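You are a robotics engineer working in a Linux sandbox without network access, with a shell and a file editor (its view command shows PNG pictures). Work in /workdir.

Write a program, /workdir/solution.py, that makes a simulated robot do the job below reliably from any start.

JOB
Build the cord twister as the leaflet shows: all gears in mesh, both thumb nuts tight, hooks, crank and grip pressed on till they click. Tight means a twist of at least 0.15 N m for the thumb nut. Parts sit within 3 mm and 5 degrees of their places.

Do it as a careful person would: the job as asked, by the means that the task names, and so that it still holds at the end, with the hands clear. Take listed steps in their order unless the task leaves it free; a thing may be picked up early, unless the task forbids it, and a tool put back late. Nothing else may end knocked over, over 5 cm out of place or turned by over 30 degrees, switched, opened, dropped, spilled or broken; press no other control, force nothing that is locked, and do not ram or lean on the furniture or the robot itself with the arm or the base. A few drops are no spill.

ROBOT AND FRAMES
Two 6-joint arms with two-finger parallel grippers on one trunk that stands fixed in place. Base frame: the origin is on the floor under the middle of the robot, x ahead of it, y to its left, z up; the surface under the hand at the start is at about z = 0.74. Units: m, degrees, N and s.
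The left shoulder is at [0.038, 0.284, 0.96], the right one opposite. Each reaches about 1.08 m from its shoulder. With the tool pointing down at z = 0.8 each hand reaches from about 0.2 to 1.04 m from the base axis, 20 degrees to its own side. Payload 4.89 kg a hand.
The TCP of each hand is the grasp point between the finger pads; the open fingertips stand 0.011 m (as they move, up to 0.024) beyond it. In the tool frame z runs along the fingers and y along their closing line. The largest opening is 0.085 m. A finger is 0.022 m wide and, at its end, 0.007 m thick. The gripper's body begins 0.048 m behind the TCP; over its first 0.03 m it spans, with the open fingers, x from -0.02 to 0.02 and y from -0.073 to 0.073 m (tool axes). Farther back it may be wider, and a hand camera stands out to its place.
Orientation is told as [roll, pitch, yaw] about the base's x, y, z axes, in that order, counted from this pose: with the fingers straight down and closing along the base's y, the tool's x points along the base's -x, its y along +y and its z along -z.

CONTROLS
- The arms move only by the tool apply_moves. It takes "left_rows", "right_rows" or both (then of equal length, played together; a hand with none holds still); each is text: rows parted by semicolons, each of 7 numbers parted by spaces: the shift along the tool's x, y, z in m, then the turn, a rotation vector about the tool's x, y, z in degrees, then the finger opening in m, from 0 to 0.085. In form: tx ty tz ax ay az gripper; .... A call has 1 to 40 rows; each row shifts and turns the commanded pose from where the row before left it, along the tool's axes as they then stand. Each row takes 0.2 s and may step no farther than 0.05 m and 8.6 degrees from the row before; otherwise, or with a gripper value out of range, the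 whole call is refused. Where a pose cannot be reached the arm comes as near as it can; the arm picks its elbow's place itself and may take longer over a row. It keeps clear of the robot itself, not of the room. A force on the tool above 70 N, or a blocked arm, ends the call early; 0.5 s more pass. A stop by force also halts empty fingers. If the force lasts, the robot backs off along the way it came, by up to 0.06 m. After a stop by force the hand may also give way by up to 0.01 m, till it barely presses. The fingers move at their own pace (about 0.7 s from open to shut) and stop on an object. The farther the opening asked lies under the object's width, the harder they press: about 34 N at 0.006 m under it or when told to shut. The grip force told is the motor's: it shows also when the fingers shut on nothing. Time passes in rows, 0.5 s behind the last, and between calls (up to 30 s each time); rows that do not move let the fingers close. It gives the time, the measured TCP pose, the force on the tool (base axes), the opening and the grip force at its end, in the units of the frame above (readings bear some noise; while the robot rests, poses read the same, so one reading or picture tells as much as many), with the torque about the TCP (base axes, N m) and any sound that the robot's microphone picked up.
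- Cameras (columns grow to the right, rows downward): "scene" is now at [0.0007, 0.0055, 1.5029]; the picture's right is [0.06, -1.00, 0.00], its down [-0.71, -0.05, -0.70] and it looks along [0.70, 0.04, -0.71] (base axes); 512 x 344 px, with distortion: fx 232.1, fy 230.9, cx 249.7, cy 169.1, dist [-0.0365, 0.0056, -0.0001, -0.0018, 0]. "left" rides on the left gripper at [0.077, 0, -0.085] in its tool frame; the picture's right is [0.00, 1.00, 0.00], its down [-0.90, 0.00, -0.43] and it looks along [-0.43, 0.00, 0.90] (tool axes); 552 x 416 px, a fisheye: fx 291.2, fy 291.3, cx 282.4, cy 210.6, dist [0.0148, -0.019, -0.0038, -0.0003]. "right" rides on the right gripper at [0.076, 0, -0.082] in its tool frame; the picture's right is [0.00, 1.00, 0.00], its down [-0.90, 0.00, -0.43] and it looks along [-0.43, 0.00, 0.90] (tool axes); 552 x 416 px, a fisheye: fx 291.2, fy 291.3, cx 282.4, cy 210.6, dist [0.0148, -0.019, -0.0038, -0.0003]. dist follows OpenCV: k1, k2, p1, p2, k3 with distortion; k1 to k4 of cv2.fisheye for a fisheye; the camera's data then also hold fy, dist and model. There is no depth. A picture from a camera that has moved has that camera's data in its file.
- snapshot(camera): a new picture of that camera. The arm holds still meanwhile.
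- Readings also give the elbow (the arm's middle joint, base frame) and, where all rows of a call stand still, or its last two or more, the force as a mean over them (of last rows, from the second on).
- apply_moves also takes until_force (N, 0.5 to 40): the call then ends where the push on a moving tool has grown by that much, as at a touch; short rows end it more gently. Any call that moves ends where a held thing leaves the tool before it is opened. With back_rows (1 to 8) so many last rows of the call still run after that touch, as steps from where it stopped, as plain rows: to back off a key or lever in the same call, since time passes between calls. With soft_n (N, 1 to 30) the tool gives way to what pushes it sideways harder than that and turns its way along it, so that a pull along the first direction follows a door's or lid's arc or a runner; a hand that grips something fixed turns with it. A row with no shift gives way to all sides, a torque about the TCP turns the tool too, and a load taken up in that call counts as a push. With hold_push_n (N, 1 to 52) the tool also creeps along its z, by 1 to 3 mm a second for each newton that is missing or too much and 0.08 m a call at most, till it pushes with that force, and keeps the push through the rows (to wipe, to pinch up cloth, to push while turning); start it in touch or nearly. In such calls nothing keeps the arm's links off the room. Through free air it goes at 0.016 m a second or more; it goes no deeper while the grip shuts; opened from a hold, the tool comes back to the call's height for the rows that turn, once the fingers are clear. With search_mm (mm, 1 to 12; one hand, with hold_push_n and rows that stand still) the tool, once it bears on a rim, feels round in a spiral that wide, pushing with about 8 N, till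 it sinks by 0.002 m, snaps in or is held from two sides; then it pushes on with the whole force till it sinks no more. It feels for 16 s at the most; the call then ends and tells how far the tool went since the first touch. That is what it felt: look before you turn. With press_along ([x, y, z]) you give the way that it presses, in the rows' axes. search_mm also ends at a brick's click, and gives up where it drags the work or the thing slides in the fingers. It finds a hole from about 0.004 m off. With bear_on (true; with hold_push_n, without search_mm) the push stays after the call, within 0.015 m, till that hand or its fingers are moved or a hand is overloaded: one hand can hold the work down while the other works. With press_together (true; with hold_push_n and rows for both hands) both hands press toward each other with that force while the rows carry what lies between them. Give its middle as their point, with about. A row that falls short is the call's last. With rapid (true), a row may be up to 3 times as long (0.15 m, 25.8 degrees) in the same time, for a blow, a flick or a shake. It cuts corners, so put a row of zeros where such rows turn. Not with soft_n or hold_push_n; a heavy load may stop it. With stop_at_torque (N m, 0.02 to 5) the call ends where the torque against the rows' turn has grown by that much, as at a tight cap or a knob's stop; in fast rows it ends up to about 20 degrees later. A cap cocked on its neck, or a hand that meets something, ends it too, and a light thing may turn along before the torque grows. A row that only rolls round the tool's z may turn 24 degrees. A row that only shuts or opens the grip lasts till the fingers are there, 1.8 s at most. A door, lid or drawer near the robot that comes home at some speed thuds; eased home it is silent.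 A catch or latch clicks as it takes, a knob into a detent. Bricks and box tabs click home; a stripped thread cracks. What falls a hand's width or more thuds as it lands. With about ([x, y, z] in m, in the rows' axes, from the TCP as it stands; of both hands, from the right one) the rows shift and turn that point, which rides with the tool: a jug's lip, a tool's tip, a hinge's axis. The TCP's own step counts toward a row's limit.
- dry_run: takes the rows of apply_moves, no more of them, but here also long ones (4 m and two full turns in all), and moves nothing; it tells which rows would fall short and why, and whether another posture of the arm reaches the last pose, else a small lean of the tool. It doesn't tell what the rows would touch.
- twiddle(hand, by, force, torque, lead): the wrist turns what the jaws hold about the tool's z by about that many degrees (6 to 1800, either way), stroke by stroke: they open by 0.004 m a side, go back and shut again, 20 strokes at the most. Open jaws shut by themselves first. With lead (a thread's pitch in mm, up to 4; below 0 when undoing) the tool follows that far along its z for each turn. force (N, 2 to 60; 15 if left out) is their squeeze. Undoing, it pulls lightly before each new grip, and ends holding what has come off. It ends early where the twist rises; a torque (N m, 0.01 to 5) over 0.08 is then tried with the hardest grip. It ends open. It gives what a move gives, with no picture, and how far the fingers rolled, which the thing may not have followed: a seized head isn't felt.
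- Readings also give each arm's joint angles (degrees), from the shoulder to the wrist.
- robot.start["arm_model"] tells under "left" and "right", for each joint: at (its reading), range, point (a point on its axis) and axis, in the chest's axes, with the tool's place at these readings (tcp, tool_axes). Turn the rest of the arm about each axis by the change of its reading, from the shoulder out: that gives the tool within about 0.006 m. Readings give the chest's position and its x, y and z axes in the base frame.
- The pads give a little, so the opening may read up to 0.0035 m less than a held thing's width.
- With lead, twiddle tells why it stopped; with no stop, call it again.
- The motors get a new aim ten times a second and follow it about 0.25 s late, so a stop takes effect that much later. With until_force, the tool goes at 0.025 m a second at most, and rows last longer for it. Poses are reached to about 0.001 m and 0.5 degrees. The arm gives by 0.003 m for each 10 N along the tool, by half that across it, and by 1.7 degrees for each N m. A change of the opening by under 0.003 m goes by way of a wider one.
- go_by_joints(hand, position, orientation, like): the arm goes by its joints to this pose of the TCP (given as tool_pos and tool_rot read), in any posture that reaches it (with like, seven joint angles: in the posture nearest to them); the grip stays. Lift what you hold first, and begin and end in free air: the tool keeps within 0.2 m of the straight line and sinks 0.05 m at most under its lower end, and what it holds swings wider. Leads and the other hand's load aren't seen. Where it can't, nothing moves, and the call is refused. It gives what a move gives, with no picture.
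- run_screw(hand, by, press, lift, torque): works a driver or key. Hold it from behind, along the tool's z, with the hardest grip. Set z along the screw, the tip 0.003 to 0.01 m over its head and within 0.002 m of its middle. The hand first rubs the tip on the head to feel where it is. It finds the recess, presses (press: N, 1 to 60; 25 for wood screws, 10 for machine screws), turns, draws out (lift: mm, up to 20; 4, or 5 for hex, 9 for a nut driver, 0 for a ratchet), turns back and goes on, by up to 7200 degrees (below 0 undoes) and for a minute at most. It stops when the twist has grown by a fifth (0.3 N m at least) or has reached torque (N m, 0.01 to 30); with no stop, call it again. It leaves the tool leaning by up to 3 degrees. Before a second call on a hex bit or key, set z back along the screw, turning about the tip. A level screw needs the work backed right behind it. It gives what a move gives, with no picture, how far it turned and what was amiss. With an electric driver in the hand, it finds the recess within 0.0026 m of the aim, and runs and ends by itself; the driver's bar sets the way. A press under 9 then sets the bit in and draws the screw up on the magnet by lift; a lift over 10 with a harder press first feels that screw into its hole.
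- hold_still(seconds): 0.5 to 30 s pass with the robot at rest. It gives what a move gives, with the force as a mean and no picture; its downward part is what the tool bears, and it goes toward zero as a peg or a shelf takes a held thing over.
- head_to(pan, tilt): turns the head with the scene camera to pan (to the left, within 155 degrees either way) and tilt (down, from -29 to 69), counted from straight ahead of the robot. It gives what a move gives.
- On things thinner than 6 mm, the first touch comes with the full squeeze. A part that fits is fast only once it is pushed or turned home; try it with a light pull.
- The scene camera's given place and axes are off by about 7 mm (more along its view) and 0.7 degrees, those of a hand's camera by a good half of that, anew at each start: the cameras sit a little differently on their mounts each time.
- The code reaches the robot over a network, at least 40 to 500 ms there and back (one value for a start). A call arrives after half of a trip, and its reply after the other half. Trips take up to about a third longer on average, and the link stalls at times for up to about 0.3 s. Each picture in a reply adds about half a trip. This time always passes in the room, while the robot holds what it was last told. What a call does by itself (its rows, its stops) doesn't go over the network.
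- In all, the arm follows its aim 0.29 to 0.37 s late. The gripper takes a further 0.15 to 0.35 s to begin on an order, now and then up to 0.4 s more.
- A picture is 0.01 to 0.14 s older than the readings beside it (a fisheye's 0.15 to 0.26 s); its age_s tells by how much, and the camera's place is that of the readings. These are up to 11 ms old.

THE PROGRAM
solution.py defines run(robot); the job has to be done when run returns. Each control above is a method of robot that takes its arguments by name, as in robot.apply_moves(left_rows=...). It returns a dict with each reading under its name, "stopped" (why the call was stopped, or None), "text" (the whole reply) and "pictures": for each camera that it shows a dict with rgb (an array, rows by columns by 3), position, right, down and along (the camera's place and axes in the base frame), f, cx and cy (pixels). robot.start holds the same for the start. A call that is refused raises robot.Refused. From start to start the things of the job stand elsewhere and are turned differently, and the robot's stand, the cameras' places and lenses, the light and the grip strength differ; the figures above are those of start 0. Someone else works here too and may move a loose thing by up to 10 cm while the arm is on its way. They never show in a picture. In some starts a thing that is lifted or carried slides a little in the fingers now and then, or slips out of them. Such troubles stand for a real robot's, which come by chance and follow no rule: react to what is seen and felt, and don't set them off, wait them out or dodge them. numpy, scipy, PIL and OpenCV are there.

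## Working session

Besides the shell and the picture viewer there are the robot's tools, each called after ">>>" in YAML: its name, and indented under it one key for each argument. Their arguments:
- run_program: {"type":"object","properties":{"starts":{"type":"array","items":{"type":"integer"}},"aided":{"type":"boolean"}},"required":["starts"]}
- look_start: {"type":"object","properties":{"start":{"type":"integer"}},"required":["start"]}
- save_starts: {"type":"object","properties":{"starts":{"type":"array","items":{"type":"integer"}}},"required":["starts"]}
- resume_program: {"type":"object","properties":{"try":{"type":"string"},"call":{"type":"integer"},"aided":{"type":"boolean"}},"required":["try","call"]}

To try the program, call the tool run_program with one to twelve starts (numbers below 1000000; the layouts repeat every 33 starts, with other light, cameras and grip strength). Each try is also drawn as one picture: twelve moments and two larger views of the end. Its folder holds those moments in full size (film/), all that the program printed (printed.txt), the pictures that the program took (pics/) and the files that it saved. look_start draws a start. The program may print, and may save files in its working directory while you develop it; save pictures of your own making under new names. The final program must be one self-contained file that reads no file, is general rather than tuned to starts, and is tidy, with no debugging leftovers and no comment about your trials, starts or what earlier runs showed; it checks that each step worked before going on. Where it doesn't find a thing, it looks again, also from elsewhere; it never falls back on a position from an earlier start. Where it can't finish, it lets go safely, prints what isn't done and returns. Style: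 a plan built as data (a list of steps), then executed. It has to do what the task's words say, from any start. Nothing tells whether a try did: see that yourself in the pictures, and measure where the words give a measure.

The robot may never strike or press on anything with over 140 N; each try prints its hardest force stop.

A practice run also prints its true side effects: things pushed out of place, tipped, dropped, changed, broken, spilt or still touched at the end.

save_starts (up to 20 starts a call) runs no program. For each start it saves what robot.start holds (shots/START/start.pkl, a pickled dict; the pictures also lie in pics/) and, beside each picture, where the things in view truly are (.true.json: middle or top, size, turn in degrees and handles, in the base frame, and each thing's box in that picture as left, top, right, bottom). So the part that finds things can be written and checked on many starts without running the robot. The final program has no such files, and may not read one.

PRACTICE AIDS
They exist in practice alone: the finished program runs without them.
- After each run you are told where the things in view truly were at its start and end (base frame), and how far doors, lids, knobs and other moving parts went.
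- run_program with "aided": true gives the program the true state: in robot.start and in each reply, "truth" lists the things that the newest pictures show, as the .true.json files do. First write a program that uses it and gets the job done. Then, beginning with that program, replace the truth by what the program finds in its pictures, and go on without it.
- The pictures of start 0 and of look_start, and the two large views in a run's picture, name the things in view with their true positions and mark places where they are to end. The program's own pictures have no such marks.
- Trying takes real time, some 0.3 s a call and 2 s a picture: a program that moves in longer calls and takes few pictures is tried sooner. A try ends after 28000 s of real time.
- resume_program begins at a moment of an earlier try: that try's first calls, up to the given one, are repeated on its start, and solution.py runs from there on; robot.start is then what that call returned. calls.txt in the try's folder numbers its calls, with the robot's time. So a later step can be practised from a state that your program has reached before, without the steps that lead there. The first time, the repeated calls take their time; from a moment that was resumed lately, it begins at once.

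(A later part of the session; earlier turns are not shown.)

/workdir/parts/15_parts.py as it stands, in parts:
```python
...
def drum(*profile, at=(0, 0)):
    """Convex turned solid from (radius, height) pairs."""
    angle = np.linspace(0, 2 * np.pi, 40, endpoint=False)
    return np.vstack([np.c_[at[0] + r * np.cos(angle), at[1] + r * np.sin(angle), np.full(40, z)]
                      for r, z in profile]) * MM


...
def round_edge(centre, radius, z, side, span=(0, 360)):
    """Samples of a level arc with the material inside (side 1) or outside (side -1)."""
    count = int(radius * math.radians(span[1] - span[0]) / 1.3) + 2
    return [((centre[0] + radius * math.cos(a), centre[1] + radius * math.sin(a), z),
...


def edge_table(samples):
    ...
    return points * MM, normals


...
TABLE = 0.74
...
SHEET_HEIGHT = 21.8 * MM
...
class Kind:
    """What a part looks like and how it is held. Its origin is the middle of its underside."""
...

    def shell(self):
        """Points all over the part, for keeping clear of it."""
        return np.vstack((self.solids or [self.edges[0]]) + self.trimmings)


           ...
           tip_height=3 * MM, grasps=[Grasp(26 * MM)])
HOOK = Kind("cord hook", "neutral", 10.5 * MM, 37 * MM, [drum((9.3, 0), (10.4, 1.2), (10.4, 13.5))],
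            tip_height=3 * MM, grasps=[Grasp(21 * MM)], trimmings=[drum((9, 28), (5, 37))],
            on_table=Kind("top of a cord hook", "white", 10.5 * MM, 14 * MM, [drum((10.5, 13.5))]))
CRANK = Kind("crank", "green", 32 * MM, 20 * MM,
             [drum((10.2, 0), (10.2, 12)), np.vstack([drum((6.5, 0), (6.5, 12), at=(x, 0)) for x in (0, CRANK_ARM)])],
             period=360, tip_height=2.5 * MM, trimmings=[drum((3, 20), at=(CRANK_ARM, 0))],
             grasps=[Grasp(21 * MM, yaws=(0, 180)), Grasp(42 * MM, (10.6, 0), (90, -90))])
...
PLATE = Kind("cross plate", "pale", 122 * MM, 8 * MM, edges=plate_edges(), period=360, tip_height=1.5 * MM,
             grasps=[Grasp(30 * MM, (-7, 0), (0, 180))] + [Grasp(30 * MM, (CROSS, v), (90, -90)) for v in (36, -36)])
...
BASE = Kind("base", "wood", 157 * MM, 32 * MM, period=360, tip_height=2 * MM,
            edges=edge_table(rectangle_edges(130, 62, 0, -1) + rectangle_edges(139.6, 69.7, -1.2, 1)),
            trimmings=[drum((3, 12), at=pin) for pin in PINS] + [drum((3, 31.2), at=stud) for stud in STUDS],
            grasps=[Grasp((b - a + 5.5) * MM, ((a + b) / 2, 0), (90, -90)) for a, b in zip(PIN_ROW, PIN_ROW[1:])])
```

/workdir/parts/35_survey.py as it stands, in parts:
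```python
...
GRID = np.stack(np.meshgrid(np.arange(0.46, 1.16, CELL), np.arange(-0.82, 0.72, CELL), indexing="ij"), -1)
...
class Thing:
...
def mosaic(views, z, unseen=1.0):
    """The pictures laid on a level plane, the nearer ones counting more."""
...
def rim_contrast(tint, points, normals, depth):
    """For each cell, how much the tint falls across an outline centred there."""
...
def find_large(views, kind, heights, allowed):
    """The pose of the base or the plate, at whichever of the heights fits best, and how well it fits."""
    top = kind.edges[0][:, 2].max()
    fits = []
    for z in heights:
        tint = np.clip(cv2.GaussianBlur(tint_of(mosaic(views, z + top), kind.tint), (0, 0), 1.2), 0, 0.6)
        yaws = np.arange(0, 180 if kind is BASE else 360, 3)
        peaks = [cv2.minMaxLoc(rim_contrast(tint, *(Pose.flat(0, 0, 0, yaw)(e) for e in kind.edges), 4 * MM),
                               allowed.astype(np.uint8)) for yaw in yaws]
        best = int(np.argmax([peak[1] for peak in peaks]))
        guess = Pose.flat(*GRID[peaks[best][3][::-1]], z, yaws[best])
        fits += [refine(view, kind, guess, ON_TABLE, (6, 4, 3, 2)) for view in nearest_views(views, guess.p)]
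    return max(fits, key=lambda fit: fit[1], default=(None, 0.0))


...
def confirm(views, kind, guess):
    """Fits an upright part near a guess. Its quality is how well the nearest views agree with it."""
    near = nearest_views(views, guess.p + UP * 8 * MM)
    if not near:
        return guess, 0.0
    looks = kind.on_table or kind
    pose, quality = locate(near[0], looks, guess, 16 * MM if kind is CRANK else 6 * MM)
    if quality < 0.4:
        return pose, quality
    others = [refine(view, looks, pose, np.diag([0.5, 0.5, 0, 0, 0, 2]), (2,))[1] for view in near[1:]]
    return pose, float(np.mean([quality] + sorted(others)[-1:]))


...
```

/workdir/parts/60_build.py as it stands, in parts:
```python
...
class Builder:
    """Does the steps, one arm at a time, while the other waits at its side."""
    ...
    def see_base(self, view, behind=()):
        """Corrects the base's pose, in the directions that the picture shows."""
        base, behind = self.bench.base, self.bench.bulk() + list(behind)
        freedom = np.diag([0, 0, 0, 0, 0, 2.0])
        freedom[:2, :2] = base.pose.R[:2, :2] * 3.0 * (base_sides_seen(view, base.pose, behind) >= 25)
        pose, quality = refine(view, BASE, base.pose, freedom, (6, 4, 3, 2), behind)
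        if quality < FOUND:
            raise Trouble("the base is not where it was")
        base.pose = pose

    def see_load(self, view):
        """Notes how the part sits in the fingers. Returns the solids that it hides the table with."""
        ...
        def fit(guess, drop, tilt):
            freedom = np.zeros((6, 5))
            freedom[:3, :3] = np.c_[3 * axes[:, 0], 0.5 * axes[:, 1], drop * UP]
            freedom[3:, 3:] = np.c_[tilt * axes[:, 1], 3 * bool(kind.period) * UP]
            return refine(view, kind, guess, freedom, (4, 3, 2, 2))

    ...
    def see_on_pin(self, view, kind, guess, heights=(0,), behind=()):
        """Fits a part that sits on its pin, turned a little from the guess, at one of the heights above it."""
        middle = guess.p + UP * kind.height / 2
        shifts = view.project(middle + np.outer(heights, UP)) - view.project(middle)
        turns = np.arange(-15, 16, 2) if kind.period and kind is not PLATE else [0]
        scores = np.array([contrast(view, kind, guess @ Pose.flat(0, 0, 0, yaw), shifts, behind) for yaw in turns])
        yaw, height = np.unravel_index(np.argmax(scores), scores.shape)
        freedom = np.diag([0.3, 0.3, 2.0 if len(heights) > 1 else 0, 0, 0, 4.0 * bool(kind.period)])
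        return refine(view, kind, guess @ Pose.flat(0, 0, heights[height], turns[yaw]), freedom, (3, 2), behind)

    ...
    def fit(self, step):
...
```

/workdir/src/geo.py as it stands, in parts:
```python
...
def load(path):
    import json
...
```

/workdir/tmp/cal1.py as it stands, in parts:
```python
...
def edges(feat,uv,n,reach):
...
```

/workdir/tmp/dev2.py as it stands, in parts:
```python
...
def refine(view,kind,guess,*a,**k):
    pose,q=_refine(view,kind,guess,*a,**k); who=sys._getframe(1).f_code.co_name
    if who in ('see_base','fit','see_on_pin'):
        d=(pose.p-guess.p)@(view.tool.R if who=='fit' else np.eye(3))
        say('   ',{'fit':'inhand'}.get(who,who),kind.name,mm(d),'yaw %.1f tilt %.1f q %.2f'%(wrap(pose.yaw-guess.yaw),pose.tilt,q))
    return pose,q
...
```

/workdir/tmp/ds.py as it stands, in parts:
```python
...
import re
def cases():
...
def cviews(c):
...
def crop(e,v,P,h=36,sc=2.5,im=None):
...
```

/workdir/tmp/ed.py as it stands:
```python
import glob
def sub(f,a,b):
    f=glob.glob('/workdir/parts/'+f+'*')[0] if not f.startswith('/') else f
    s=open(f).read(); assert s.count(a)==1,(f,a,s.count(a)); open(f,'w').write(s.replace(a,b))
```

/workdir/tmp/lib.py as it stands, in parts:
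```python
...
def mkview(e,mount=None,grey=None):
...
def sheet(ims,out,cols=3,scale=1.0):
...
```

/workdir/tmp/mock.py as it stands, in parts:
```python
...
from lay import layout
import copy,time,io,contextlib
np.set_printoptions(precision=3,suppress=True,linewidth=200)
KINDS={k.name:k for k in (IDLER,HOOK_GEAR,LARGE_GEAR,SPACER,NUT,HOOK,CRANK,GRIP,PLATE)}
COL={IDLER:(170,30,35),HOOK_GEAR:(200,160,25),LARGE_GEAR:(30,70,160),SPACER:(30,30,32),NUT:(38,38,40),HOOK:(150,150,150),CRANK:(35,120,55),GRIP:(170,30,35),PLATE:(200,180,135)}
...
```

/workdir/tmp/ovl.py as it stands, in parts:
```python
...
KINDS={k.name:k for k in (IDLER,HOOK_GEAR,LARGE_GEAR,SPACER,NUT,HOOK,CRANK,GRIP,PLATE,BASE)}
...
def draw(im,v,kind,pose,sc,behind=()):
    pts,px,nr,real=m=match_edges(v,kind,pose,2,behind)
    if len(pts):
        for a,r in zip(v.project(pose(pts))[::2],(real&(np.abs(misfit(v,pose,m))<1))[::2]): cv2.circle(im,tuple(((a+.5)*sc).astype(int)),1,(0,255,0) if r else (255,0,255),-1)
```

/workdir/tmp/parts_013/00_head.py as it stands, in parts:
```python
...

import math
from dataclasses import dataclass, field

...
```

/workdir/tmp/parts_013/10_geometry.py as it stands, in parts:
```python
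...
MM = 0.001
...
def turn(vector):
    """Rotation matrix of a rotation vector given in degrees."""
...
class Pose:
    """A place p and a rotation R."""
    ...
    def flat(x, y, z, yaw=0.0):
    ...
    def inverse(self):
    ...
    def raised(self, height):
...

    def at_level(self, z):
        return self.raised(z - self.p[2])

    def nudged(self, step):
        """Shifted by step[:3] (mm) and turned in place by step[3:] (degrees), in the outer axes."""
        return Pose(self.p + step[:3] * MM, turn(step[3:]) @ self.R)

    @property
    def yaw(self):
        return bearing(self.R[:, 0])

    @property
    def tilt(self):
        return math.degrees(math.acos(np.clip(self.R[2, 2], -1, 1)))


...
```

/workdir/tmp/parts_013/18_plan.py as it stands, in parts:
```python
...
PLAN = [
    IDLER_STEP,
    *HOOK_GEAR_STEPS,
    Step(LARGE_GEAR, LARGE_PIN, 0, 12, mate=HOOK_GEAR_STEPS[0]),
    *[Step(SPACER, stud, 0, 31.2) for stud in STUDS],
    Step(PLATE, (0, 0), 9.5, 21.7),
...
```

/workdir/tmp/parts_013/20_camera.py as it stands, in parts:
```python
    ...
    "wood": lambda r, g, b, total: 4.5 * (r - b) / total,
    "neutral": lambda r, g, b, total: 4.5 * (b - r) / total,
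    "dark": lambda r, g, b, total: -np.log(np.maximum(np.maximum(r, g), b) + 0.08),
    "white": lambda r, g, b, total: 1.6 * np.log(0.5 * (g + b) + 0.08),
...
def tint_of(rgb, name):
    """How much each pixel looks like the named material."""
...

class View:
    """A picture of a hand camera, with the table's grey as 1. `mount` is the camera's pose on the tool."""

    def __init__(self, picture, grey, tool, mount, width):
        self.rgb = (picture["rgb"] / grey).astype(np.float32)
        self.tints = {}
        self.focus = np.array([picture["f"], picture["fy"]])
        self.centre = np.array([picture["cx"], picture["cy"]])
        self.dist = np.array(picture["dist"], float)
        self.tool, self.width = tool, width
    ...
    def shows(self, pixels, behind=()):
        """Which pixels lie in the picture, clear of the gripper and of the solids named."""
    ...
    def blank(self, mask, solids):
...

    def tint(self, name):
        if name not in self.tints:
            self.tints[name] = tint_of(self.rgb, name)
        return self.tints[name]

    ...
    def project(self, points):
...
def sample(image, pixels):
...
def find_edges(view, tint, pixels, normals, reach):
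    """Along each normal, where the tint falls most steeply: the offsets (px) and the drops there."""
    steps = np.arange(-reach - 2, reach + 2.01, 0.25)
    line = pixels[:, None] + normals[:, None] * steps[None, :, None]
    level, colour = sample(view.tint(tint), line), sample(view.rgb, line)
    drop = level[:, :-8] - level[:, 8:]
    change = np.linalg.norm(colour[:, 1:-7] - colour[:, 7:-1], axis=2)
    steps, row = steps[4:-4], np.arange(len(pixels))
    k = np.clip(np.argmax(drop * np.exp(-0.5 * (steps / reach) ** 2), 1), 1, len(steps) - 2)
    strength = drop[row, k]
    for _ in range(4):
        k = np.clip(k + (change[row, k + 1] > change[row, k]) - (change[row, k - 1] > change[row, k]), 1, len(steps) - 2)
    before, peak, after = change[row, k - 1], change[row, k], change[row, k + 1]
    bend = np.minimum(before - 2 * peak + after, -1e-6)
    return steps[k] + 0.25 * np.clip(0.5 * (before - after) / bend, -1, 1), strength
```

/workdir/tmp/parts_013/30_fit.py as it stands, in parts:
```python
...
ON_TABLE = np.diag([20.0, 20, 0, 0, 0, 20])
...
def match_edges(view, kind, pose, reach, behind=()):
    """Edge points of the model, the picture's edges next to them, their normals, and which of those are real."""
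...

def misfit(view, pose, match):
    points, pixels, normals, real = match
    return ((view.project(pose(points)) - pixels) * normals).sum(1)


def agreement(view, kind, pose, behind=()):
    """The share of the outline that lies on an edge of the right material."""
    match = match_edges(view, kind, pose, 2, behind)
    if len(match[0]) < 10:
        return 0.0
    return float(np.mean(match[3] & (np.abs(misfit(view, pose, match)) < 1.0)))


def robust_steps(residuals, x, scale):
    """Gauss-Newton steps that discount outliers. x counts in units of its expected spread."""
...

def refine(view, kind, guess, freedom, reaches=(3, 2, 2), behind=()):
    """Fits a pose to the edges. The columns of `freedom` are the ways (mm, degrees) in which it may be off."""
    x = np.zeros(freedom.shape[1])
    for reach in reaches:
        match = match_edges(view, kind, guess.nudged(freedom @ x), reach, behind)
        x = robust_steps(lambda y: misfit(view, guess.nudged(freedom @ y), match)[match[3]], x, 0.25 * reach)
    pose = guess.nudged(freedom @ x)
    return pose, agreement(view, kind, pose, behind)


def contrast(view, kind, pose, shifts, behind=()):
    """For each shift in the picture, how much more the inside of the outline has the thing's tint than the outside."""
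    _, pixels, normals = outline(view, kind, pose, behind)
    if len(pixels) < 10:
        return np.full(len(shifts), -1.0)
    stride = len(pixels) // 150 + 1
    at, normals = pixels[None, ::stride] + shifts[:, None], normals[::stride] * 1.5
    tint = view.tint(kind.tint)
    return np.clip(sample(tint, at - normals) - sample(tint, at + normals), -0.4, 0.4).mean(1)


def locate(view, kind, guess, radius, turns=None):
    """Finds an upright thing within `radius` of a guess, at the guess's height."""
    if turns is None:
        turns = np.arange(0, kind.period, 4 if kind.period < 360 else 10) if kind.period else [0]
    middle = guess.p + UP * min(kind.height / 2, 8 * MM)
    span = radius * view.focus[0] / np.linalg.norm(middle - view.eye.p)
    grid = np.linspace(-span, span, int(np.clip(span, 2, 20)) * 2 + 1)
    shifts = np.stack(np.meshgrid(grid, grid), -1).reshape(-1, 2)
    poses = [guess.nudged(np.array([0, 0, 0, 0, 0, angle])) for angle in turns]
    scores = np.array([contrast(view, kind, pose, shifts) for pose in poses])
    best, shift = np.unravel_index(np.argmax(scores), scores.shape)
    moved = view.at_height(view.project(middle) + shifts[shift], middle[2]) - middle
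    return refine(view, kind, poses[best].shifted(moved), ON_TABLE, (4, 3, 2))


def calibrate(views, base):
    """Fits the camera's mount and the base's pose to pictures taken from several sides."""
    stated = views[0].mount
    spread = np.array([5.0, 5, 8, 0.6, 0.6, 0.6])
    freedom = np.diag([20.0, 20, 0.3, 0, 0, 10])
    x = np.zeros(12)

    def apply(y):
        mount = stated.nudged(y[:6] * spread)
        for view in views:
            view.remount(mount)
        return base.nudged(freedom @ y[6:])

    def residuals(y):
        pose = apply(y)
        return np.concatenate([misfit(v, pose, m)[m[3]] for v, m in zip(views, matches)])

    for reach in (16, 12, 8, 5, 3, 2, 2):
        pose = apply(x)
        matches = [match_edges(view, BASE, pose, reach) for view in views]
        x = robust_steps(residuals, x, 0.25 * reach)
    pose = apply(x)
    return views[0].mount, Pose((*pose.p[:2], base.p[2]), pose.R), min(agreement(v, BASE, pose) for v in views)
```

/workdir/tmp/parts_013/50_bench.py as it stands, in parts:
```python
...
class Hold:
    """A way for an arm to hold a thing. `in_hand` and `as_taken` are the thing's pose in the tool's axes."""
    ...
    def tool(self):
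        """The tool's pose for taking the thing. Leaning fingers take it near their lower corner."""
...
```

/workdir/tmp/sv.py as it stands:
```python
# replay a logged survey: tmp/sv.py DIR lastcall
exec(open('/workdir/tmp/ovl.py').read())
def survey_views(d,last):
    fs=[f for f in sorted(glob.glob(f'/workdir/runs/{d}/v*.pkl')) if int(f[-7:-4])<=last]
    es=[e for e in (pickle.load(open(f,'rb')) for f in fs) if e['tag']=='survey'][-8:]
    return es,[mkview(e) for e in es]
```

View /workdir/tmp/m.png

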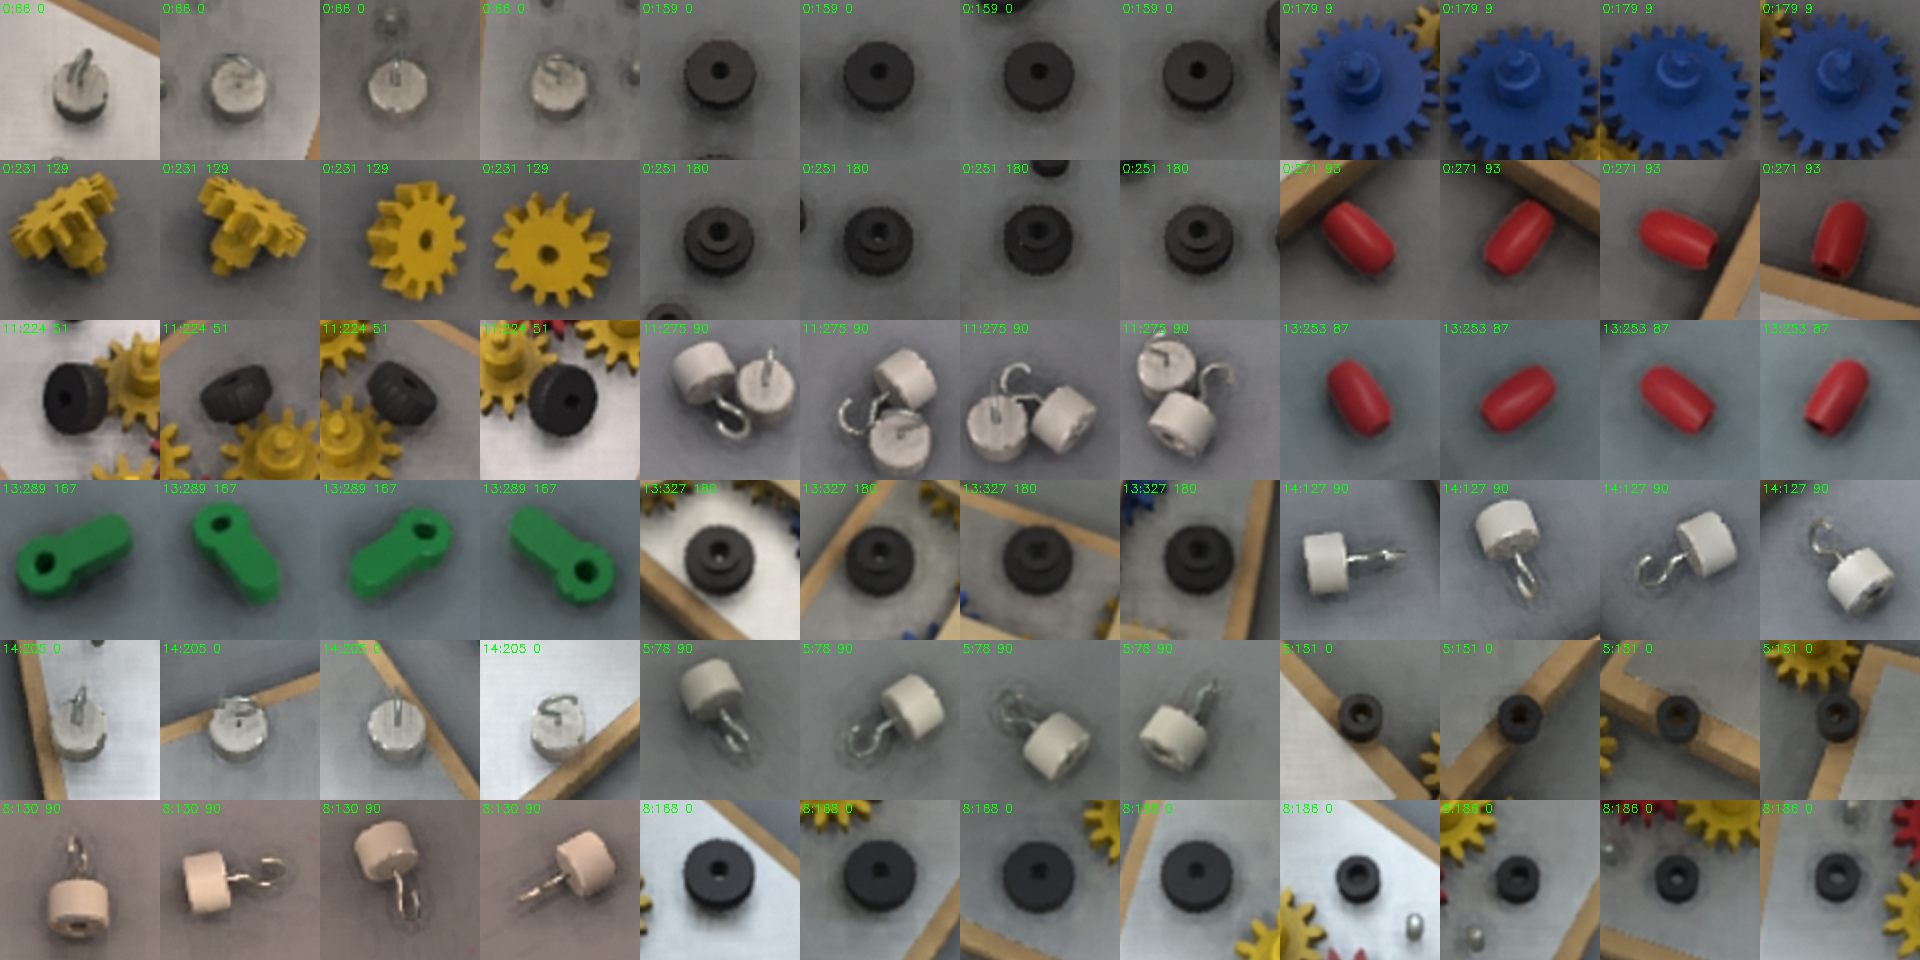

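```bash
cd /workdir/tmp; cat > e2.py <<'E'
from ed import sub
sub('20','''    "neutral": lambda r, g, b, total: 4.5 * (b - r) / total,
''','''    "any": lambda r, g, b, total: np.log(np.dstack([r, g, b]) + 0.08),
''')
sub('15','HOOK = Kind("cord hook", "neutral"','HOOK = Kind("cord hook", "any"')
sub('20','''class View:
''','''def fall(inside, outside):
    """How much a tint falls from inside to outside. For the tint of any material, every change counts."""
    change = inside - outside
    return change if change.ndim == 2 else np.linalg.norm(change, axis=2) - 0.04


class View:
''')
sub('20','drop = level[:, :-8] - level[:, 8:]','drop = fall(level[:, :-8], level[:, 8:])')
sub('30','np.clip(sample(tint, at - normals) - sample(tint, at + normals), -0.4, 0.4)','np.clip(fall(sample(tint, at - normals), sample(tint, at + normals)), -0.4, 0.4)')
sub('30','''def refine(view, kind, guess, freedom, reaches=(3, 2, 2), behind=()):
    """Fits a pose to the edges. The columns of `freedom` are the ways (mm, degrees) in which it may be off."""
    x = np.zeros(freedom.shape[1])
    for reach in reaches:
        match = match_edges(view, kind, guess.nudged(freedom @ x), reach, behind)
        x = robust_steps(lambda y: misfit(view, guess.nudged(freedom @ y), match)[match[3]], x, 0.25 * reach)
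    pose = guess.nudged(freedom @ x)
    return pose, agreement(view, kind, pose, behind)
''','''def refine(views, kind, guess, freedom, reaches=(3, 2, 2), behind=()):
    """Fits a pose to the edges. The columns of `freedom` are the ways (mm, degrees) in which it may be off."""
    x = np.zeros(freedom.shape[1])
    for reach in reaches:
        matches = [match_edges(view, kind, guess.nudged(freedom @ x), reach, behind) for view in views]
        x = robust_steps(lambda y: misfits(views, guess.nudged(freedom @ y), matches), x, 0.25 * reach)
    pose = guess.nudged(freedom @ x)
    return pose, float(np.mean([agreement(view, kind, pose, behind) for view in views]))
''')
sub('30','''def misfit(view, pose, match):
    points, pixels, normals, real = match
    return ((view.project(pose(points)) - pixels) * normals).sum(1)
''','''def misfits(views, pose, matches):
    """How far (px) the model's edge points lie off the real edges that they were matched with."""
    return np.concatenate([((view.project(pose(points)) - pixels) * normals).sum(1)[real]
                           for view, (points, pixels, normals, real) in zip(views, matches)])
''')
sub('30','return float(np.mean(match[3] & (np.abs(misfit(view, pose, match)) < 1.0)))','return float(np.sum(np.abs(misfits([view], pose, [match])) < 1.0) / len(match[0]))')
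sub('30','''    def residuals(y):
        pose = apply(y)
        return np.concatenate([misfit(v, pose, m)[m[3]] for v, m in zip(views, matches)])

''','')
sub('30','x = robust_steps(residuals, x, 0.25 * reach)\n    pose = apply','x = robust_steps(lambda y: misfits(views, apply(y), matches), x, 0.25 * reach)\n    pose = apply')
sub('30','return refine(view, kind, poses','return refine([view], kind, poses')
sub('30','''def contrast(view, kind, pose, shifts, behind=()):''','''def contrast(view, kind, pose, shifts, behind=(), depth=1.5):''')
sub('30','normals[::stride] * 1.5','normals[::stride] * depth')
sub('35','refine(view, kind, guess, ON_TABLE','refine([view], kind, guess, ON_TABLE')
sub('35','refine(view, looks','refine([view], looks')
sub('60','refine(view, BASE','refine([view], BASE')
sub('60','return refine(view, kind, guess, freedom','return refine([view], kind, guess, freedom')
sub('60','return refine(view, kind, guess @','return refine([view], kind, guess @')
sub('/workdir/tmp/dev2.py','d=(pose.p-guess.p)@(view.tool.R','d=(pose.p-guess.p)@(view[0].tool.R')
sub('/workdir/tmp/ovl.py','(real&(np.abs(misfit(v,pose,m))<1))','(real&(np.abs(((v.project(pose(pts))-px)*nr).sum(1))<1))')
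E
python3 e2.py; cat > hk2.py <<'E'
exec(open('/workdir/tmp/ovl.py').read())
np.set_printoptions(precision=2,suppress=True,linewidth=200)
b=Builder.__new__(Builder); R={}
_r=refine; last=[]
def refine(*a,**k):
    r=_r(*a,**k); last.append(r[1]); return r
for d in sorted(glob.glob('/workdir/runs/%s_start*'%sys.argv[1])):
    for f in sorted(glob.glob(d+'/v*.pkl')):
        e=pickle.load(open(f,'rb'))
        if e['tag']=='line_up' and e['load']:
            v=mkview(e); K=KINDS[e['load'][0]]; t=Pose(*e['load'][1])
            b.load=Hold(None,Thing(K,t),None,0,0,in_hand=t,as_taken=t); last.clear(); b.see_load(v)
            dp=(b.load.in_hand.p-t.p)*1000; R.setdefault(K.name,[]).append([*dp,last[0],len(last)>1])
            if np.linalg.norm(dp)>1.5: print(d[-7:],f[-7:-4],K.name,dp,np.array(last))
for k,r in R.items(): r=np.array(r); print(k,len(r),'mean',r.mean(0),'sd',r.std(0)[:4],'qmin',r[:,3].min().round(2))
E
python3 hk2.py 013
```

```text
_start6 229 large gear [-0.4   0.26  3.25] [0.64 0.98]
_start6 232 large gear [-0.62  0.27  3.48] [0.51 0.94]
idler gear 20 mean [-0.09  0.09  0.01  0.94  0.  ] sd [0.18 0.16 0.01 0.03] qmin 0.9
hook gear 80 mean [0.06 0.04 0.01 0.93 0.07] sd [0.19 0.15 0.   0.11] qmin 0.47
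large gear 20 mean [-0.12  0.04  0.35  0.93  0.1 ] sd [0.21 0.19 1.01 0.12] qmin 0.51
spacer 40 mean [-0.05  0.08  0.    0.98  0.  ] sd [0.31 0.14 0.   0.03] qmin 0.91
cross plate 18 mean [-0.03  0.03 -0.17  0.71  0.39] sd [0.24 0.16 0.33 0.07] qmin 0.57
thumb nut 36 mean [-0.12  0.07  0.01  0.92  0.  ] sd [0.17 0.17 0.   0.05] qmin 0.81
cord hook 72 mean [-0.05  0.08  0.    0.84  0.  ] sd [0.22 0.14 0.   0.05] qmin 0.7
crank 18 mean [0.1  0.1  0.   0.84 0.  ] sd [0.46 0.21 0.   0.05] qmin 0.78
crank grip 18 mean [-0.1   0.15  0.    0.81  0.17] sd [0.26 0.18 0.   0.11] qmin 0.56
```

```bash
cd /workdir/tmp; cat > ../parts/37_fallen.py <<'E'


# ------------------------------------------------------------------ finding a part that has fallen

ANY_WAY = np.diag([10.0, 10, 10, 15, 15, 15])
FALL_HEIGHTS = TABLE + np.array([0, 16, 30, 46]) * MM


def likely_places(views, kind, allowed):
    """The points that look most like a part of this kind, however it lies and whatever it lies on."""
    if kind is PLATE:
        pose, _ = find_large(views, PLATE, FALL_HEIGHTS, allowed)
        return [pose] if pose else []
    rim = edge_table(round_edge((0, 0), np.clip(kind.radius / MM, 9, 13) * (1 + 0.5 * (0 < kind.period < 360)), 0, 1))
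    tints = [tint_of(mosaic(views, z + 7 * MM), (kind.on_table or kind).tint) for z in FALL_HEIGHTS]
    scores = np.array([rim_contrast(cv2.GaussianBlur(tint, (0, 0), 1.5), *rim, 7 * MM) for tint in tints]) * allowed
    places = []
    while len(places) < 3 and scores.max() > 0.1:
        level, *cell = np.unravel_index(np.argmax(scores), scores.shape)
        places.append(Pose((*GRID[tuple(cell)], FALL_HEIGHTS[level])))
        scores[:, np.linalg.norm(GRID - GRID[tuple(cell)], axis=2) < 0.03] = 0
    return places


def blob_middle(views, kind, near):
    """The point in space where all views show a patch of the part's tint."""
    across, heights = np.arange(-16, 17, 2) * MM, TABLE + np.arange(4, 64, 2) * MM
    points = np.stack(np.meshgrid(near[0] + across, near[1] + across, heights), -1).reshape(len(across), -1, 3)
    score = 0
    for view in views:
        tint = view.tint((kind.on_table or kind).tint)
        size = 0.6 * min(kind.radius, 0.02) * view.focus[0] / np.linalg.norm(view.eye.p - near)
        patch = cv2.GaussianBlur(tint, (0, 0), size) - cv2.GaussianBlur(tint, (0, 0), 2 * size)
        score += sample(patch, view.project(points))
    return points.reshape(-1, 3)[np.argmax(score)]


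def all_orientations(kind):
    spins = np.arange(0, kind.period, 10 if kind.period < 360 else 20) if kind.period else [0]
    for tilt in range(0, 181, 18):
        for way in np.linspace(0, 360, 1 + int(20 * math.sin(math.radians(tilt))), endpoint=False):
            for spin in spins:
                yield turn((0, 0, way)) @ turn((0, tilt, 0)) @ turn((0, 0, spin))


def bore_darkness(views, pose):
    """How much darker the middle of the underside looks than the ring round it, in the views that see it."""
    darkness = [0.0]
    for view in views:
        sight = pose.inverse()(view.eye.p)
        if sight[2] < -0.25 * np.linalg.norm(sight):
            bore, ring = sample(view.tint("dark"), view.project(pose(drum((1.5, 0), (5, 0)))).reshape(2, -1, 2)).mean(1)
            darkness.append(bore - ring)
    return float(np.clip(max(darkness), 0, 0.3))


def can_rest(kind, pose, level):
    """Whether a part stays in this pose on a level surface."""
    shell = pose(kind.shell())
    lowest = shell[:, 2].min()
    feet = cv2.convexHull((shell[shell[:, 2] < lowest + 1.5 * MM, :2] / MM).astype(np.float32))
    return abs(lowest - level) < 2 * MM and cv2.pointPolygonTest(feet, tuple(pose(kind.middle)[:2] / MM), True) > -2


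def pose_in_space(views, kind, near):
    """Fits a part that may lie in any way near a place, from views all round it. Returns its pose and the quality."""
    if kind is PLATE:
        guesses = [near.raised(z) @ Pose.flat(0, 0, 0, yaw) for z in (-0.01, 0, 0.01) for yaw in (0, 180)]
        return max((refine(views, kind, guess, ANY_WAY, (16, 12, 8, 5, 3, 2, 2)) for guess in guesses), key=lambda fit: fit[1])
    middle = blob_middle(views, kind, near.p)
    shifts = np.stack(np.meshgrid(*[np.arange(-6, 7, 1.5)] * 2), -1).reshape(-1, 2)
    guesses = sorted((Pose(middle - R @ kind.middle, R) for R in all_orientations(kind)),
                     key=lambda pose: -sum(contrast(view, kind, pose, shifts, depth=2.0).max() for view in views))
    fits = [refine(views, kind, guess, ANY_WAY, (8, 6, 4, 3, 2)) for guess in guesses[:8]]
    best = max(fits, key=lambda fit: fit[1])[0]
    fits += [refine(views, kind, best @ Pose((0, 0, 2 * z), turn((180, 0, 0))), ANY_WAY, (4, 3, 2))
             for z in (kind.middle[2], kind.middle[2] + 2 * MM)]

    def likelihood(fit):
        pose, quality = fit
        resting = any(can_rest(kind, pose, level) for level in (TABLE, TABLE + SHEET_HEIGHT))
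        sunk = pose(kind.shell())[:, 2].min() < TABLE - 3 * MM
        return quality + 0.1 * resting - 0.2 * sunk + 0.5 * bore_darkness(views, pose) * (kind.tint != "dark")

    return max(fits, key=likelihood)
E
cat > e3.py <<'E'
from ed import sub
sub('15','''    def shell(self):
        """Points all over''','''    @property
    def middle(self):
        return np.vstack(self.solids or [self.edges[0]]).mean(0)

    def shell(self):
        """Points all over''')
sub('20','''    def tint(self, name):''','''    def without(self, solids):
        """A copy in which these solids are painted out."""
        view = copy.copy(self)
        kept = self.blank(np.ones(self.rgb.shape[:2], np.uint8), solids)
        view.rgb, view.tints = np.where(kept[..., None], self.rgb, np.float32(1)), {}
        view.open = kept * self.shows(np.indices(kept.shape[::-1]).T)
        return view

    def tint(self, name):''')
sub('00','import math\n','import copy\nimport math\n')
E
python3 e3.py; cat > d2.py <<'E'
exec(open('/workdir/tmp/ds.py').read())
import time
ims=[]; C=cases(); part=int(sys.argv[1]); out=[]
for c in C[part::2]:
    if len(sys.argv)>2 and not any(a in c['kind'].name or a==c['id'] for a in sys.argv[2:]): continue
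    es,vs=cviews(c); K=c['kind']; e=es[0]; base=Pose(*e['base'])
    known=[Thing(KINDS[n],Pose(*p)) for n,p in e['loose'][:-1]]+[Thing(PLAN[k].kind,base@Pose(*p)) for k,p in e['fitted'].items()]
    sol=[t.pose(s) for t in known if t.kind.tint==K.tint and K is not PLATE for s in t.kind.solids]
    ws=[v.without(sol) for v in vs]; t0=time.time(); rng=np.random.default_rng(c['n'])
    near=Pose(c['P']+(*rng.uniform(-.008,.008,2),-.007))
    if K is PLATE:
        tr=[t for t in e['truth'] if t['name']==K.name][0]; near=Pose(near.p,turn((0,0,tr['yaw']+3)))
    pose,q=pose_in_space(ws,K,near)
    mid=pose((0,0,K.height/2)) if K is not CRANK else pose((.0106,0,.01))
    print(c['id'],K.name,'true',c['tilt'],'fit %.0f q %.2f err'%(pose.tilt,q),np.round((mid-c['P'])*1000,1),'bore %.2f t %.0f'%(bore_darkness(ws,pose),time.time()-t0),'' if abs(pose.tilt-c['tilt'])<8 else 'BAD',flush=True)
    out.append((c['id'],pose.p,pose.R))
pickle.dump(out,open(f'/workdir/tmp/fits{part}.pkl','wb'))
E
export OMP_NUM_THREADS=1; (python3 d2.py 0 > o0.txt 2>&1 & python3 d2.py 1 > o1.txt 2>&1; wait); sort -k2,3 o0.txt o1.txt | tr -s ' '
```

```text
0:141 cord hook true 0 fit 99 q 0.32 err [ 1.3 -0. 4.3] bore 0.05 t 3 BAD
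0:66 cord hook true 0 fit 125 q 0.31 err [-0.6 -0.2 -0. ] bore 0.00 t 3 BAD
11:275 cord hook true 90 fit 88 q 0.79 err [-0.2 -0. 0.4] bore 0.00 t 2 
11:311 cord hook true 90 fit 87 q 0.85 err [-21.2 -10.9 1.5] bore 0.20 t 3 
13:235 cord hook true 90 fit 88 q 0.95 err [-0.4 -0.3 0.5] bore 0.30 t 3 
13:271 cord hook true 90 fit 90 q 0.66 err [-22.3 19.2 0.4] bore 0.11 t 3 
13:307 cord hook true 90 fit 88 q 0.89 err [ 0.6 -0.5 0.6] bore 0.02 t 2 
14:127 cord hook true 90 fit 90 q 0.90 err [0.4 0.3 0.3] bore 0.30 t 3 
14:205 cord hook true 0 fit 65 q 0.35 err [ 16.4 -21.2 -10.5] bore 0.00 t 2 BAD
5:78 cord hook true 90 fit 89 q 0.80 err [-2.9 0.2 -0.3] bore 0.00 t 2 
8:130 cord hook true 90 fit 91 q 0.91 err [ 0.2 -0. -0.1] bore 0.30 t 3 
8:206 cord hook true 90 fit 90 q 0.95 err [-0.1 -0.1 0.3] bore 0.13 t 3 
8:266 cord hook true 90 fit 90 q 0.94 err [ 0.5 0.3 -0. ] bore 0.06 t 3 
0:271 crank grip true 93 fit 97 q 0.89 err [-0.1 0.4 -0.3] bore 0.30 t 2 
13:253 crank grip true 87 fit 86 q 0.99 err [-0.4 0.4 -0.4] bore 0.23 t 2 
13:289 crank true 167 fit 165 q 0.98 err [-0.2 -0.2 -0.5] bore 0.30 t 29 
0:289 cross plate true 0 fit 0 q 0.94 err [-0.2 -0.3 -0.7] bore 0.00 t 2 
14:257 cross plate true 9 fit 8 q 0.93 err [-0.6 -0.1 -0.2] bore 0.00 t 2 
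8:322 cross plate true 7 fit 7 q 0.96 err [ 0.1 0.4 -0.7] bore 0.00 t 2 
0:121 hook gear true 0 fit 0 q 0.93 err [ 0.3 -0.6 0.4] bore 0.00 t 15 
0:231 hook gear true 129 fit 130 q 0.95 err [ 0.1 0.3 -1. ] bore 0.30 t 16 
14:157 hook gear true 0 fit 0 q 0.86 err [-0.4 0.1 0.6] bore 0.00 t 16 
14:225 hook gear true 129 fit 130 q 0.95 err [ 0.2 -0.2 -1. ] bore 0.30 t 16 
5:221 hook gear true 129 fit 130 q 0.94 err [ 0.5 -0.1 -0.9] bore 0.30 t 16 
8:246 hook gear true 0 fit 0 q 0.89 err [-0.2 0.4 0.8] bore 0.00 t 16 
8:304 hook gear true 0 fit 0 q 0.92 err [0.3 0.5 0.2] bore 0.00 t 16 
14:175 idler gear true 0 fit 0 q 0.95 err [0.2 0.3 0.4] bore 0.00 t 15 
0:179 large gear true 9 fit 171 q 0.92 err [ -3.9 0.6 -21.5] bore 0.00 t 16 BAD
8:150 large gear true 0 fit 0 q 0.93 err [0.4 0.1 0. ] bore 0.00 t 15 
5:151 spacer true 0 fit 2 q 0.96 err [-0.3 0.2 -0.3] bore 0.00 t 2 
8:186 spacer true 0 fit 1 q 1.00 err [-0. 0.4 -0.9] bore 0.00 t 2 
0:159 thumb nut true 0 fit 12 q 0.94 err [-0.5 -0.3 0.1] bore 0.00 t 3 BAD
0:251 thumb nut true 180 fit 172 q 0.95 err [-0.1 0.7 -0.1] bore 0.30 t 3 BAD
11:224 thumb nut true 51 fit 49 q 0.95 err [0.1 0.1 0.2] bore 0.00 t 3 
11:293 thumb nut true 0 fit 12 q 0.92 err [-0.5 0.3 0.1] bore 0.00 t 3 BAD
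13:327 thumb nut true 180 fit 175 q 0.92 err [-0.4 0. -0.1] bore 0.30 t 3 
13:347 thumb nut true 180 fit 175 q 0.99 err [ 0.3 -0.3 0.1] bore 0.30 t 3 
14:78 thumb nut true 180 fit 176 q 0.98 err [ 0.2 -0.1 0.5] bore 0.30 t 3 
5:191 thumb nut true 180 fit 171 q 0.83 err [ 0.5 -0.8 0.6] bore 0.30 t 3 BAD
8:168 thumb nut true 0 fit 8 q 0.99 err [-0.3 -0.1 -0.5] bore 0.00 t 3 
8:284 thumb nut true 180 fit 177 q 1.00 err [ 0.1 -0.3 0.7] bore 0.30 t 3 
```

```bash
cd /workdir/tmp; cat > d3.py <<'E'
exec(open('/workdir/tmp/ds.py').read())
F={i:Pose(p,R) for k in (0,1) for i,p,R in pickle.load(open(f'/workdir/tmp/fits{k}.pkl','rb'))}
ims=[]
for c in cases():
    if c['id'] in sys.argv[1:]:
        es,vs=cviews(c); pose=F[c['id']]
        for e,v in zip(es,vs):
            sc=2.5; im=cv2.resize(e['pic']['rgb'],None,fx=sc,fy=sc,interpolation=cv2.INTER_CUBIC); draw(im,v,c['kind'],pose,sc)
            a,b=((v.project(pose(np.array([(0,0,0),(0,0,c['kind'].height)])))+.5)*sc).astype(int); cv2.line(im,tuple(a),tuple(b),(255,0,0))
            i=crop(e,v,pose.p,46,sc,im); cv2.putText(i,c['id']+' %d'%c['tilt'],(2,12),0,.4,(0,255,0)); ims.append(i)
sheet(ims,'/workdir/tmp/m.png',8)
E
python3 d3.py 11:311 13:271 11:275 5:78 13:307 8:266
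```

```text
(no output)
```

View /workdir/tmp/m.png

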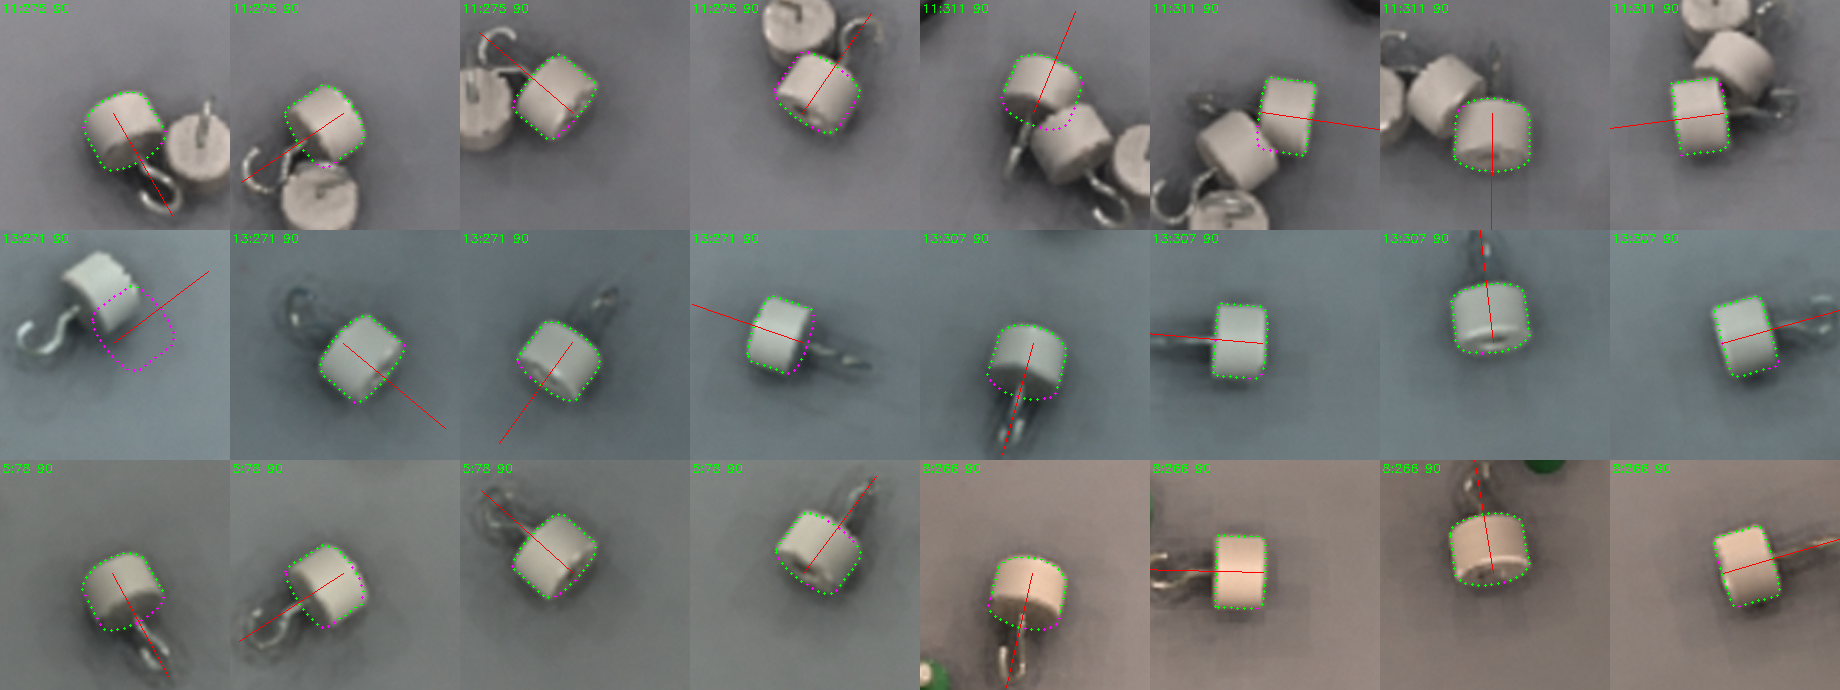

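```bash
cd /workdir/tmp; python3 - <<'E'
s=open('../parts/37_fallen.py').read()
a=s.index('def all_orientations'); b=s.index('def can_rest'); c=s.index('def pose_in_space')
s=s[:a]+'''def best_guesses(views, kind, middle, tilts, count):
    """The poses round a middle point whose outlines fit the views best."""
    spins = np.arange(0, kind.period, 10 if kind.period < 360 else 20) if kind.period else [0]
    turns = [turn((0, 0, way)) @ turn((0, tilt, 0)) @ turn((0, 0, spin)) for tilt in tilts for spin in spins
             for way in np.linspace(0, 360, 1 + int(20 * math.sin(math.radians(tilt))), endpoint=False)]
    shifts = np.stack(np.meshgrid(*[np.arange(-6, 7, 1.5)] * 2), -1).reshape(-1, 2)
    return sorted((Pose(middle - R @ kind.middle, R) for R in turns),
                  key=lambda pose: -sum(contrast(view, kind, pose, shifts, depth=2.0).max() for view in views))[:count]


def right_way_round(views, kind, pose):
    """Signs (0 to 0.15) that the part's ends are not mixed up: a hook's wire on top, or else the bore below."""
    shades = lambda view, *profile: sample(view.tint("dark"), view.project(pose(drum(*profile))).reshape(len(profile), -1, 2))
    if kind is HOOK:
        return min(0.15, np.median([shades(view, (1, 22), (3, 24), (6, 27), (6, 31), (2, 35)).std() for view in views]))
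    facing = [view for view in views if pose.R[:, 2] @ (pose.p - view.eye.p) > 0.25 * np.linalg.norm(pose.p - view.eye.p)]
    bores = [shades(view, (1.5, 0)).mean() - shades(view, (5, 0)).mean() for view in facing]
    return 0.0 if kind.tint == "dark" else np.clip(max(bores, default=0) / 2, 0, 0.15)


'''+s[b:c]+'''def pose_in_space(views, kind, near):
    """Fits a part that may lie in any way near a place, from views all round it. Returns its pose and the quality."""
    quality_of = lambda fit: fit[1]
    if kind is PLATE:
        guesses = [near.raised(z) @ Pose.flat(0, 0, 0, yaw) for z in (-0.01, 0, 0.01) for yaw in (0, 180)]
        return max((refine(views, kind, guess, ANY_WAY, (16, 12, 8, 5, 3, 2, 2)) for guess in guesses), key=quality_of)
    middle, fits = blob_middle(views, kind, near.p), []
    flip = Pose((0, 0, np.ptp(kind.solids[0][:, 2]) + 2 * kind.solids[0][:, 2].min()), turn((180, 0, 0)))
    for looks, tilts, count, freedom in ((kind.on_table or kind, [0], 2, UPRIGHT), (kind, range(0, 181, 18), 8, ANY_WAY)):
        guesses = best_guesses(views, looks, middle, tilts, count)
        fit = max((refine(views, looks, guess, freedom, (8, 6, 4, 3, 2)) for guess in guesses), key=quality_of)
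        fits += [fit, refine(views, kind, fit[0] @ flip, freedom, (4, 3, 2))]

    def likelihood(fit):
        pose, quality = fit
        resting = any(can_rest(kind, pose, level) for level in (TABLE, TABLE + SHEET_HEIGHT))
        sunk = pose(kind.shell())[:, 2].min() < TABLE - 3 * MM
        return quality + 0.1 * resting - 0.2 * sunk + right_way_round(views, kind, pose) + 0.03 * (pose.tilt < 0.1)

    return max(fits, key=likelihood)
'''
s=s.replace('FALL_HEIGHTS = ','UPRIGHT = np.diag([10.0, 10, 10, 0, 0, 15])\nFALL_HEIGHTS = ')
open('../parts/37_fallen.py','w').write(s)
E
sed -i "s/'bore %.2f t %.0f'%(bore_darkness(ws,pose),/'cue %.2f flipped %.2f t %.0f'%(right_way_round(ws,K,pose),right_way_round(ws,K,pose@Pose((0,0,.0135 if K is HOOK else K.height),turn((180,0,0)))),/" d2.py
export OMP_NUM_THREADS=1; (python3 d2.py 0 > o0.txt 2>&1 & python3 d2.py 1 > o1.txt 2>&1; wait); sort -k2,3 o0.txt o1.txt | tr -s ' ' | sed 's/true //; s/flipped //'
```

```text
0:141 cord hook 0 fit 99 q 0.32 err [ 1.3 -0. 4.3] cue 0.11 0.08 t 3 BAD
0:66 cord hook 0 fit 125 q 0.31 err [-0.6 -0.2 -0. ] cue 0.15 0.06 t 3 BAD
11:275 cord hook 90 fit 88 q 0.79 err [-0.2 -0. 0.4] cue 0.15 0.05 t 3 
11:311 cord hook 90 fit 92 q 0.86 err [-0.8 0.2 0.4] cue 0.15 0.03 t 3 
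13:235 cord hook 90 fit 88 q 0.95 err [-0.4 -0.3 0.5] cue 0.12 0.04 t 3 
13:271 cord hook 90 fit 90 q 0.66 err [ 0.7 18.5 0.2] cue 0.10 0.05 t 3 
13:307 cord hook 90 fit 88 q 0.89 err [ 0.6 -0.5 0.6] cue 0.12 0.04 t 2 
14:127 cord hook 90 fit 90 q 0.91 err [0.3 0.3 0.3] cue 0.15 0.05 t 2 
14:205 cord hook 0 fit 65 q 0.35 err [ 16.4 -21.2 -10.5] cue 0.11 0.03 t 2 BAD
5:78 cord hook 90 fit 89 q 0.80 err [-2.9 0.2 -0.3] cue 0.15 0.05 t 2 
8:130 cord hook 90 fit 91 q 0.91 err [ 0.2 0.1 -0.1] cue 0.15 0.07 t 2 
8:206 cord hook 90 fit 90 q 0.95 err [-0.1 -0.1 0.3] cue 0.12 0.05 t 2 
8:266 cord hook 90 fit 91 q 0.94 err [ 0.5 0.4 -0.2] cue 0.15 0.04 t 2 
0:271 crank grip 93 fit 97 q 0.89 err [-0.1 0.4 -0.3] cue 0.15 0.00 t 2 
13:253 crank grip 87 fit 86 q 0.99 err [-0.4 0.4 -0.4] cue 0.11 0.06 t 2 
13:289 crank 167 fit 165 q 0.98 err [-0.2 -0.2 -0.5] cue 0.15 0.00 t 20 
0:289 cross plate 0 fit 0 q 0.94 err [-0.2 -0.3 -0.7] cue 0.00 0.00 t 2 
14:257 cross plate 9 fit 8 q 0.93 err [-0.6 -0.1 -0.2] cue 0.00 0.00 t 1 
8:322 cross plate 7 fit 7 q 0.96 err [ 0.1 0.4 -0.7] cue 0.00 0.00 t 2 
0:121 hook gear 0 fit 0 q 0.91 err [ 0.3 -0.4 0.5] cue 0.00 0.00 t 16 
0:231 hook gear 129 fit 130 q 0.95 err [ 0.1 0.3 -1. ] cue 0.15 0.00 t 13 
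14:157 hook gear 0 fit 0 q 0.86 err [-0.4 0.1 0.6] cue 0.00 0.00 t 10 
14:225 hook gear 129 fit 130 q 0.95 err [ 0.2 -0.2 -1. ] cue 0.15 0.00 t 10 
5:221 hook gear 129 fit 130 q 0.94 err [ 0.5 -0.1 -0.9] cue 0.15 0.00 t 11 
8:246 hook gear 0 fit 0 q 0.89 err [-0.3 0.4 0.8] cue 0.00 0.00 t 10 
8:304 hook gear 0 fit 0 q 0.93 err [0.3 0.5 0.2] cue 0.00 0.00 t 10 
14:175 idler gear 0 fit 0 q 0.95 err [0.2 0.3 0.4] cue 0.00 0.00 t 10 
0:179 large gear 9 fit 9 q 0.92 err [-0.2 0.3 0.7] cue 0.00 0.00 t 15 
8:150 large gear 0 fit 0 q 0.92 err [0.5 0.2 0. ] cue 0.00 0.00 t 9 
5:151 spacer 0 fit 0 q 0.95 err [-0.3 0.2 -0.3] cue 0.00 0.00 t 1 
8:186 spacer 0 fit 0 q 1.00 err [-0.1 0.4 -0.8] cue 0.00 0.00 t 1 
0:159 thumb nut 0 fit 12 q 0.94 err [-0.5 -0.3 0.1] cue 0.00 0.00 t 2 BAD
0:251 thumb nut 180 fit 180 q 0.95 err [ 0.1 0.3 -0.2] cue 0.00 0.00 t 2 
11:224 thumb nut 51 fit 49 q 0.95 err [0.1 0.1 0.2] cue 0.00 0.00 t 2 
11:293 thumb nut 0 fit 0 q 0.89 err [-0.3 0.1 -0.2] cue 0.00 0.00 t 3 
13:327 thumb nut 180 fit 180 q 0.92 err [-0.1 0.1 -0.1] cue 0.00 0.00 t 2 
13:347 thumb nut 180 fit 173 q 0.99 err [ 0.4 -0.3 0. ] cue 0.00 0.00 t 2 
14:78 thumb nut 180 fit 180 q 0.98 err [ 0.1 -0.2 0.5] cue 0.00 0.00 t 2 
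5:191 thumb nut 180 fit 180 q 0.81 err [ 0.4 -0.3 0.7] cue 0.00 0.00 t 2 
8:168 thumb nut 0 fit 0 q 0.96 err [-0.4 -0.2 -0.8] cue 0.00 0.00 t 2 
8:284 thumb nut 180 fit 180 q 0.99 err [ 0.1 -0.4 0.7] cue 0.00 0.00 t 3 
```

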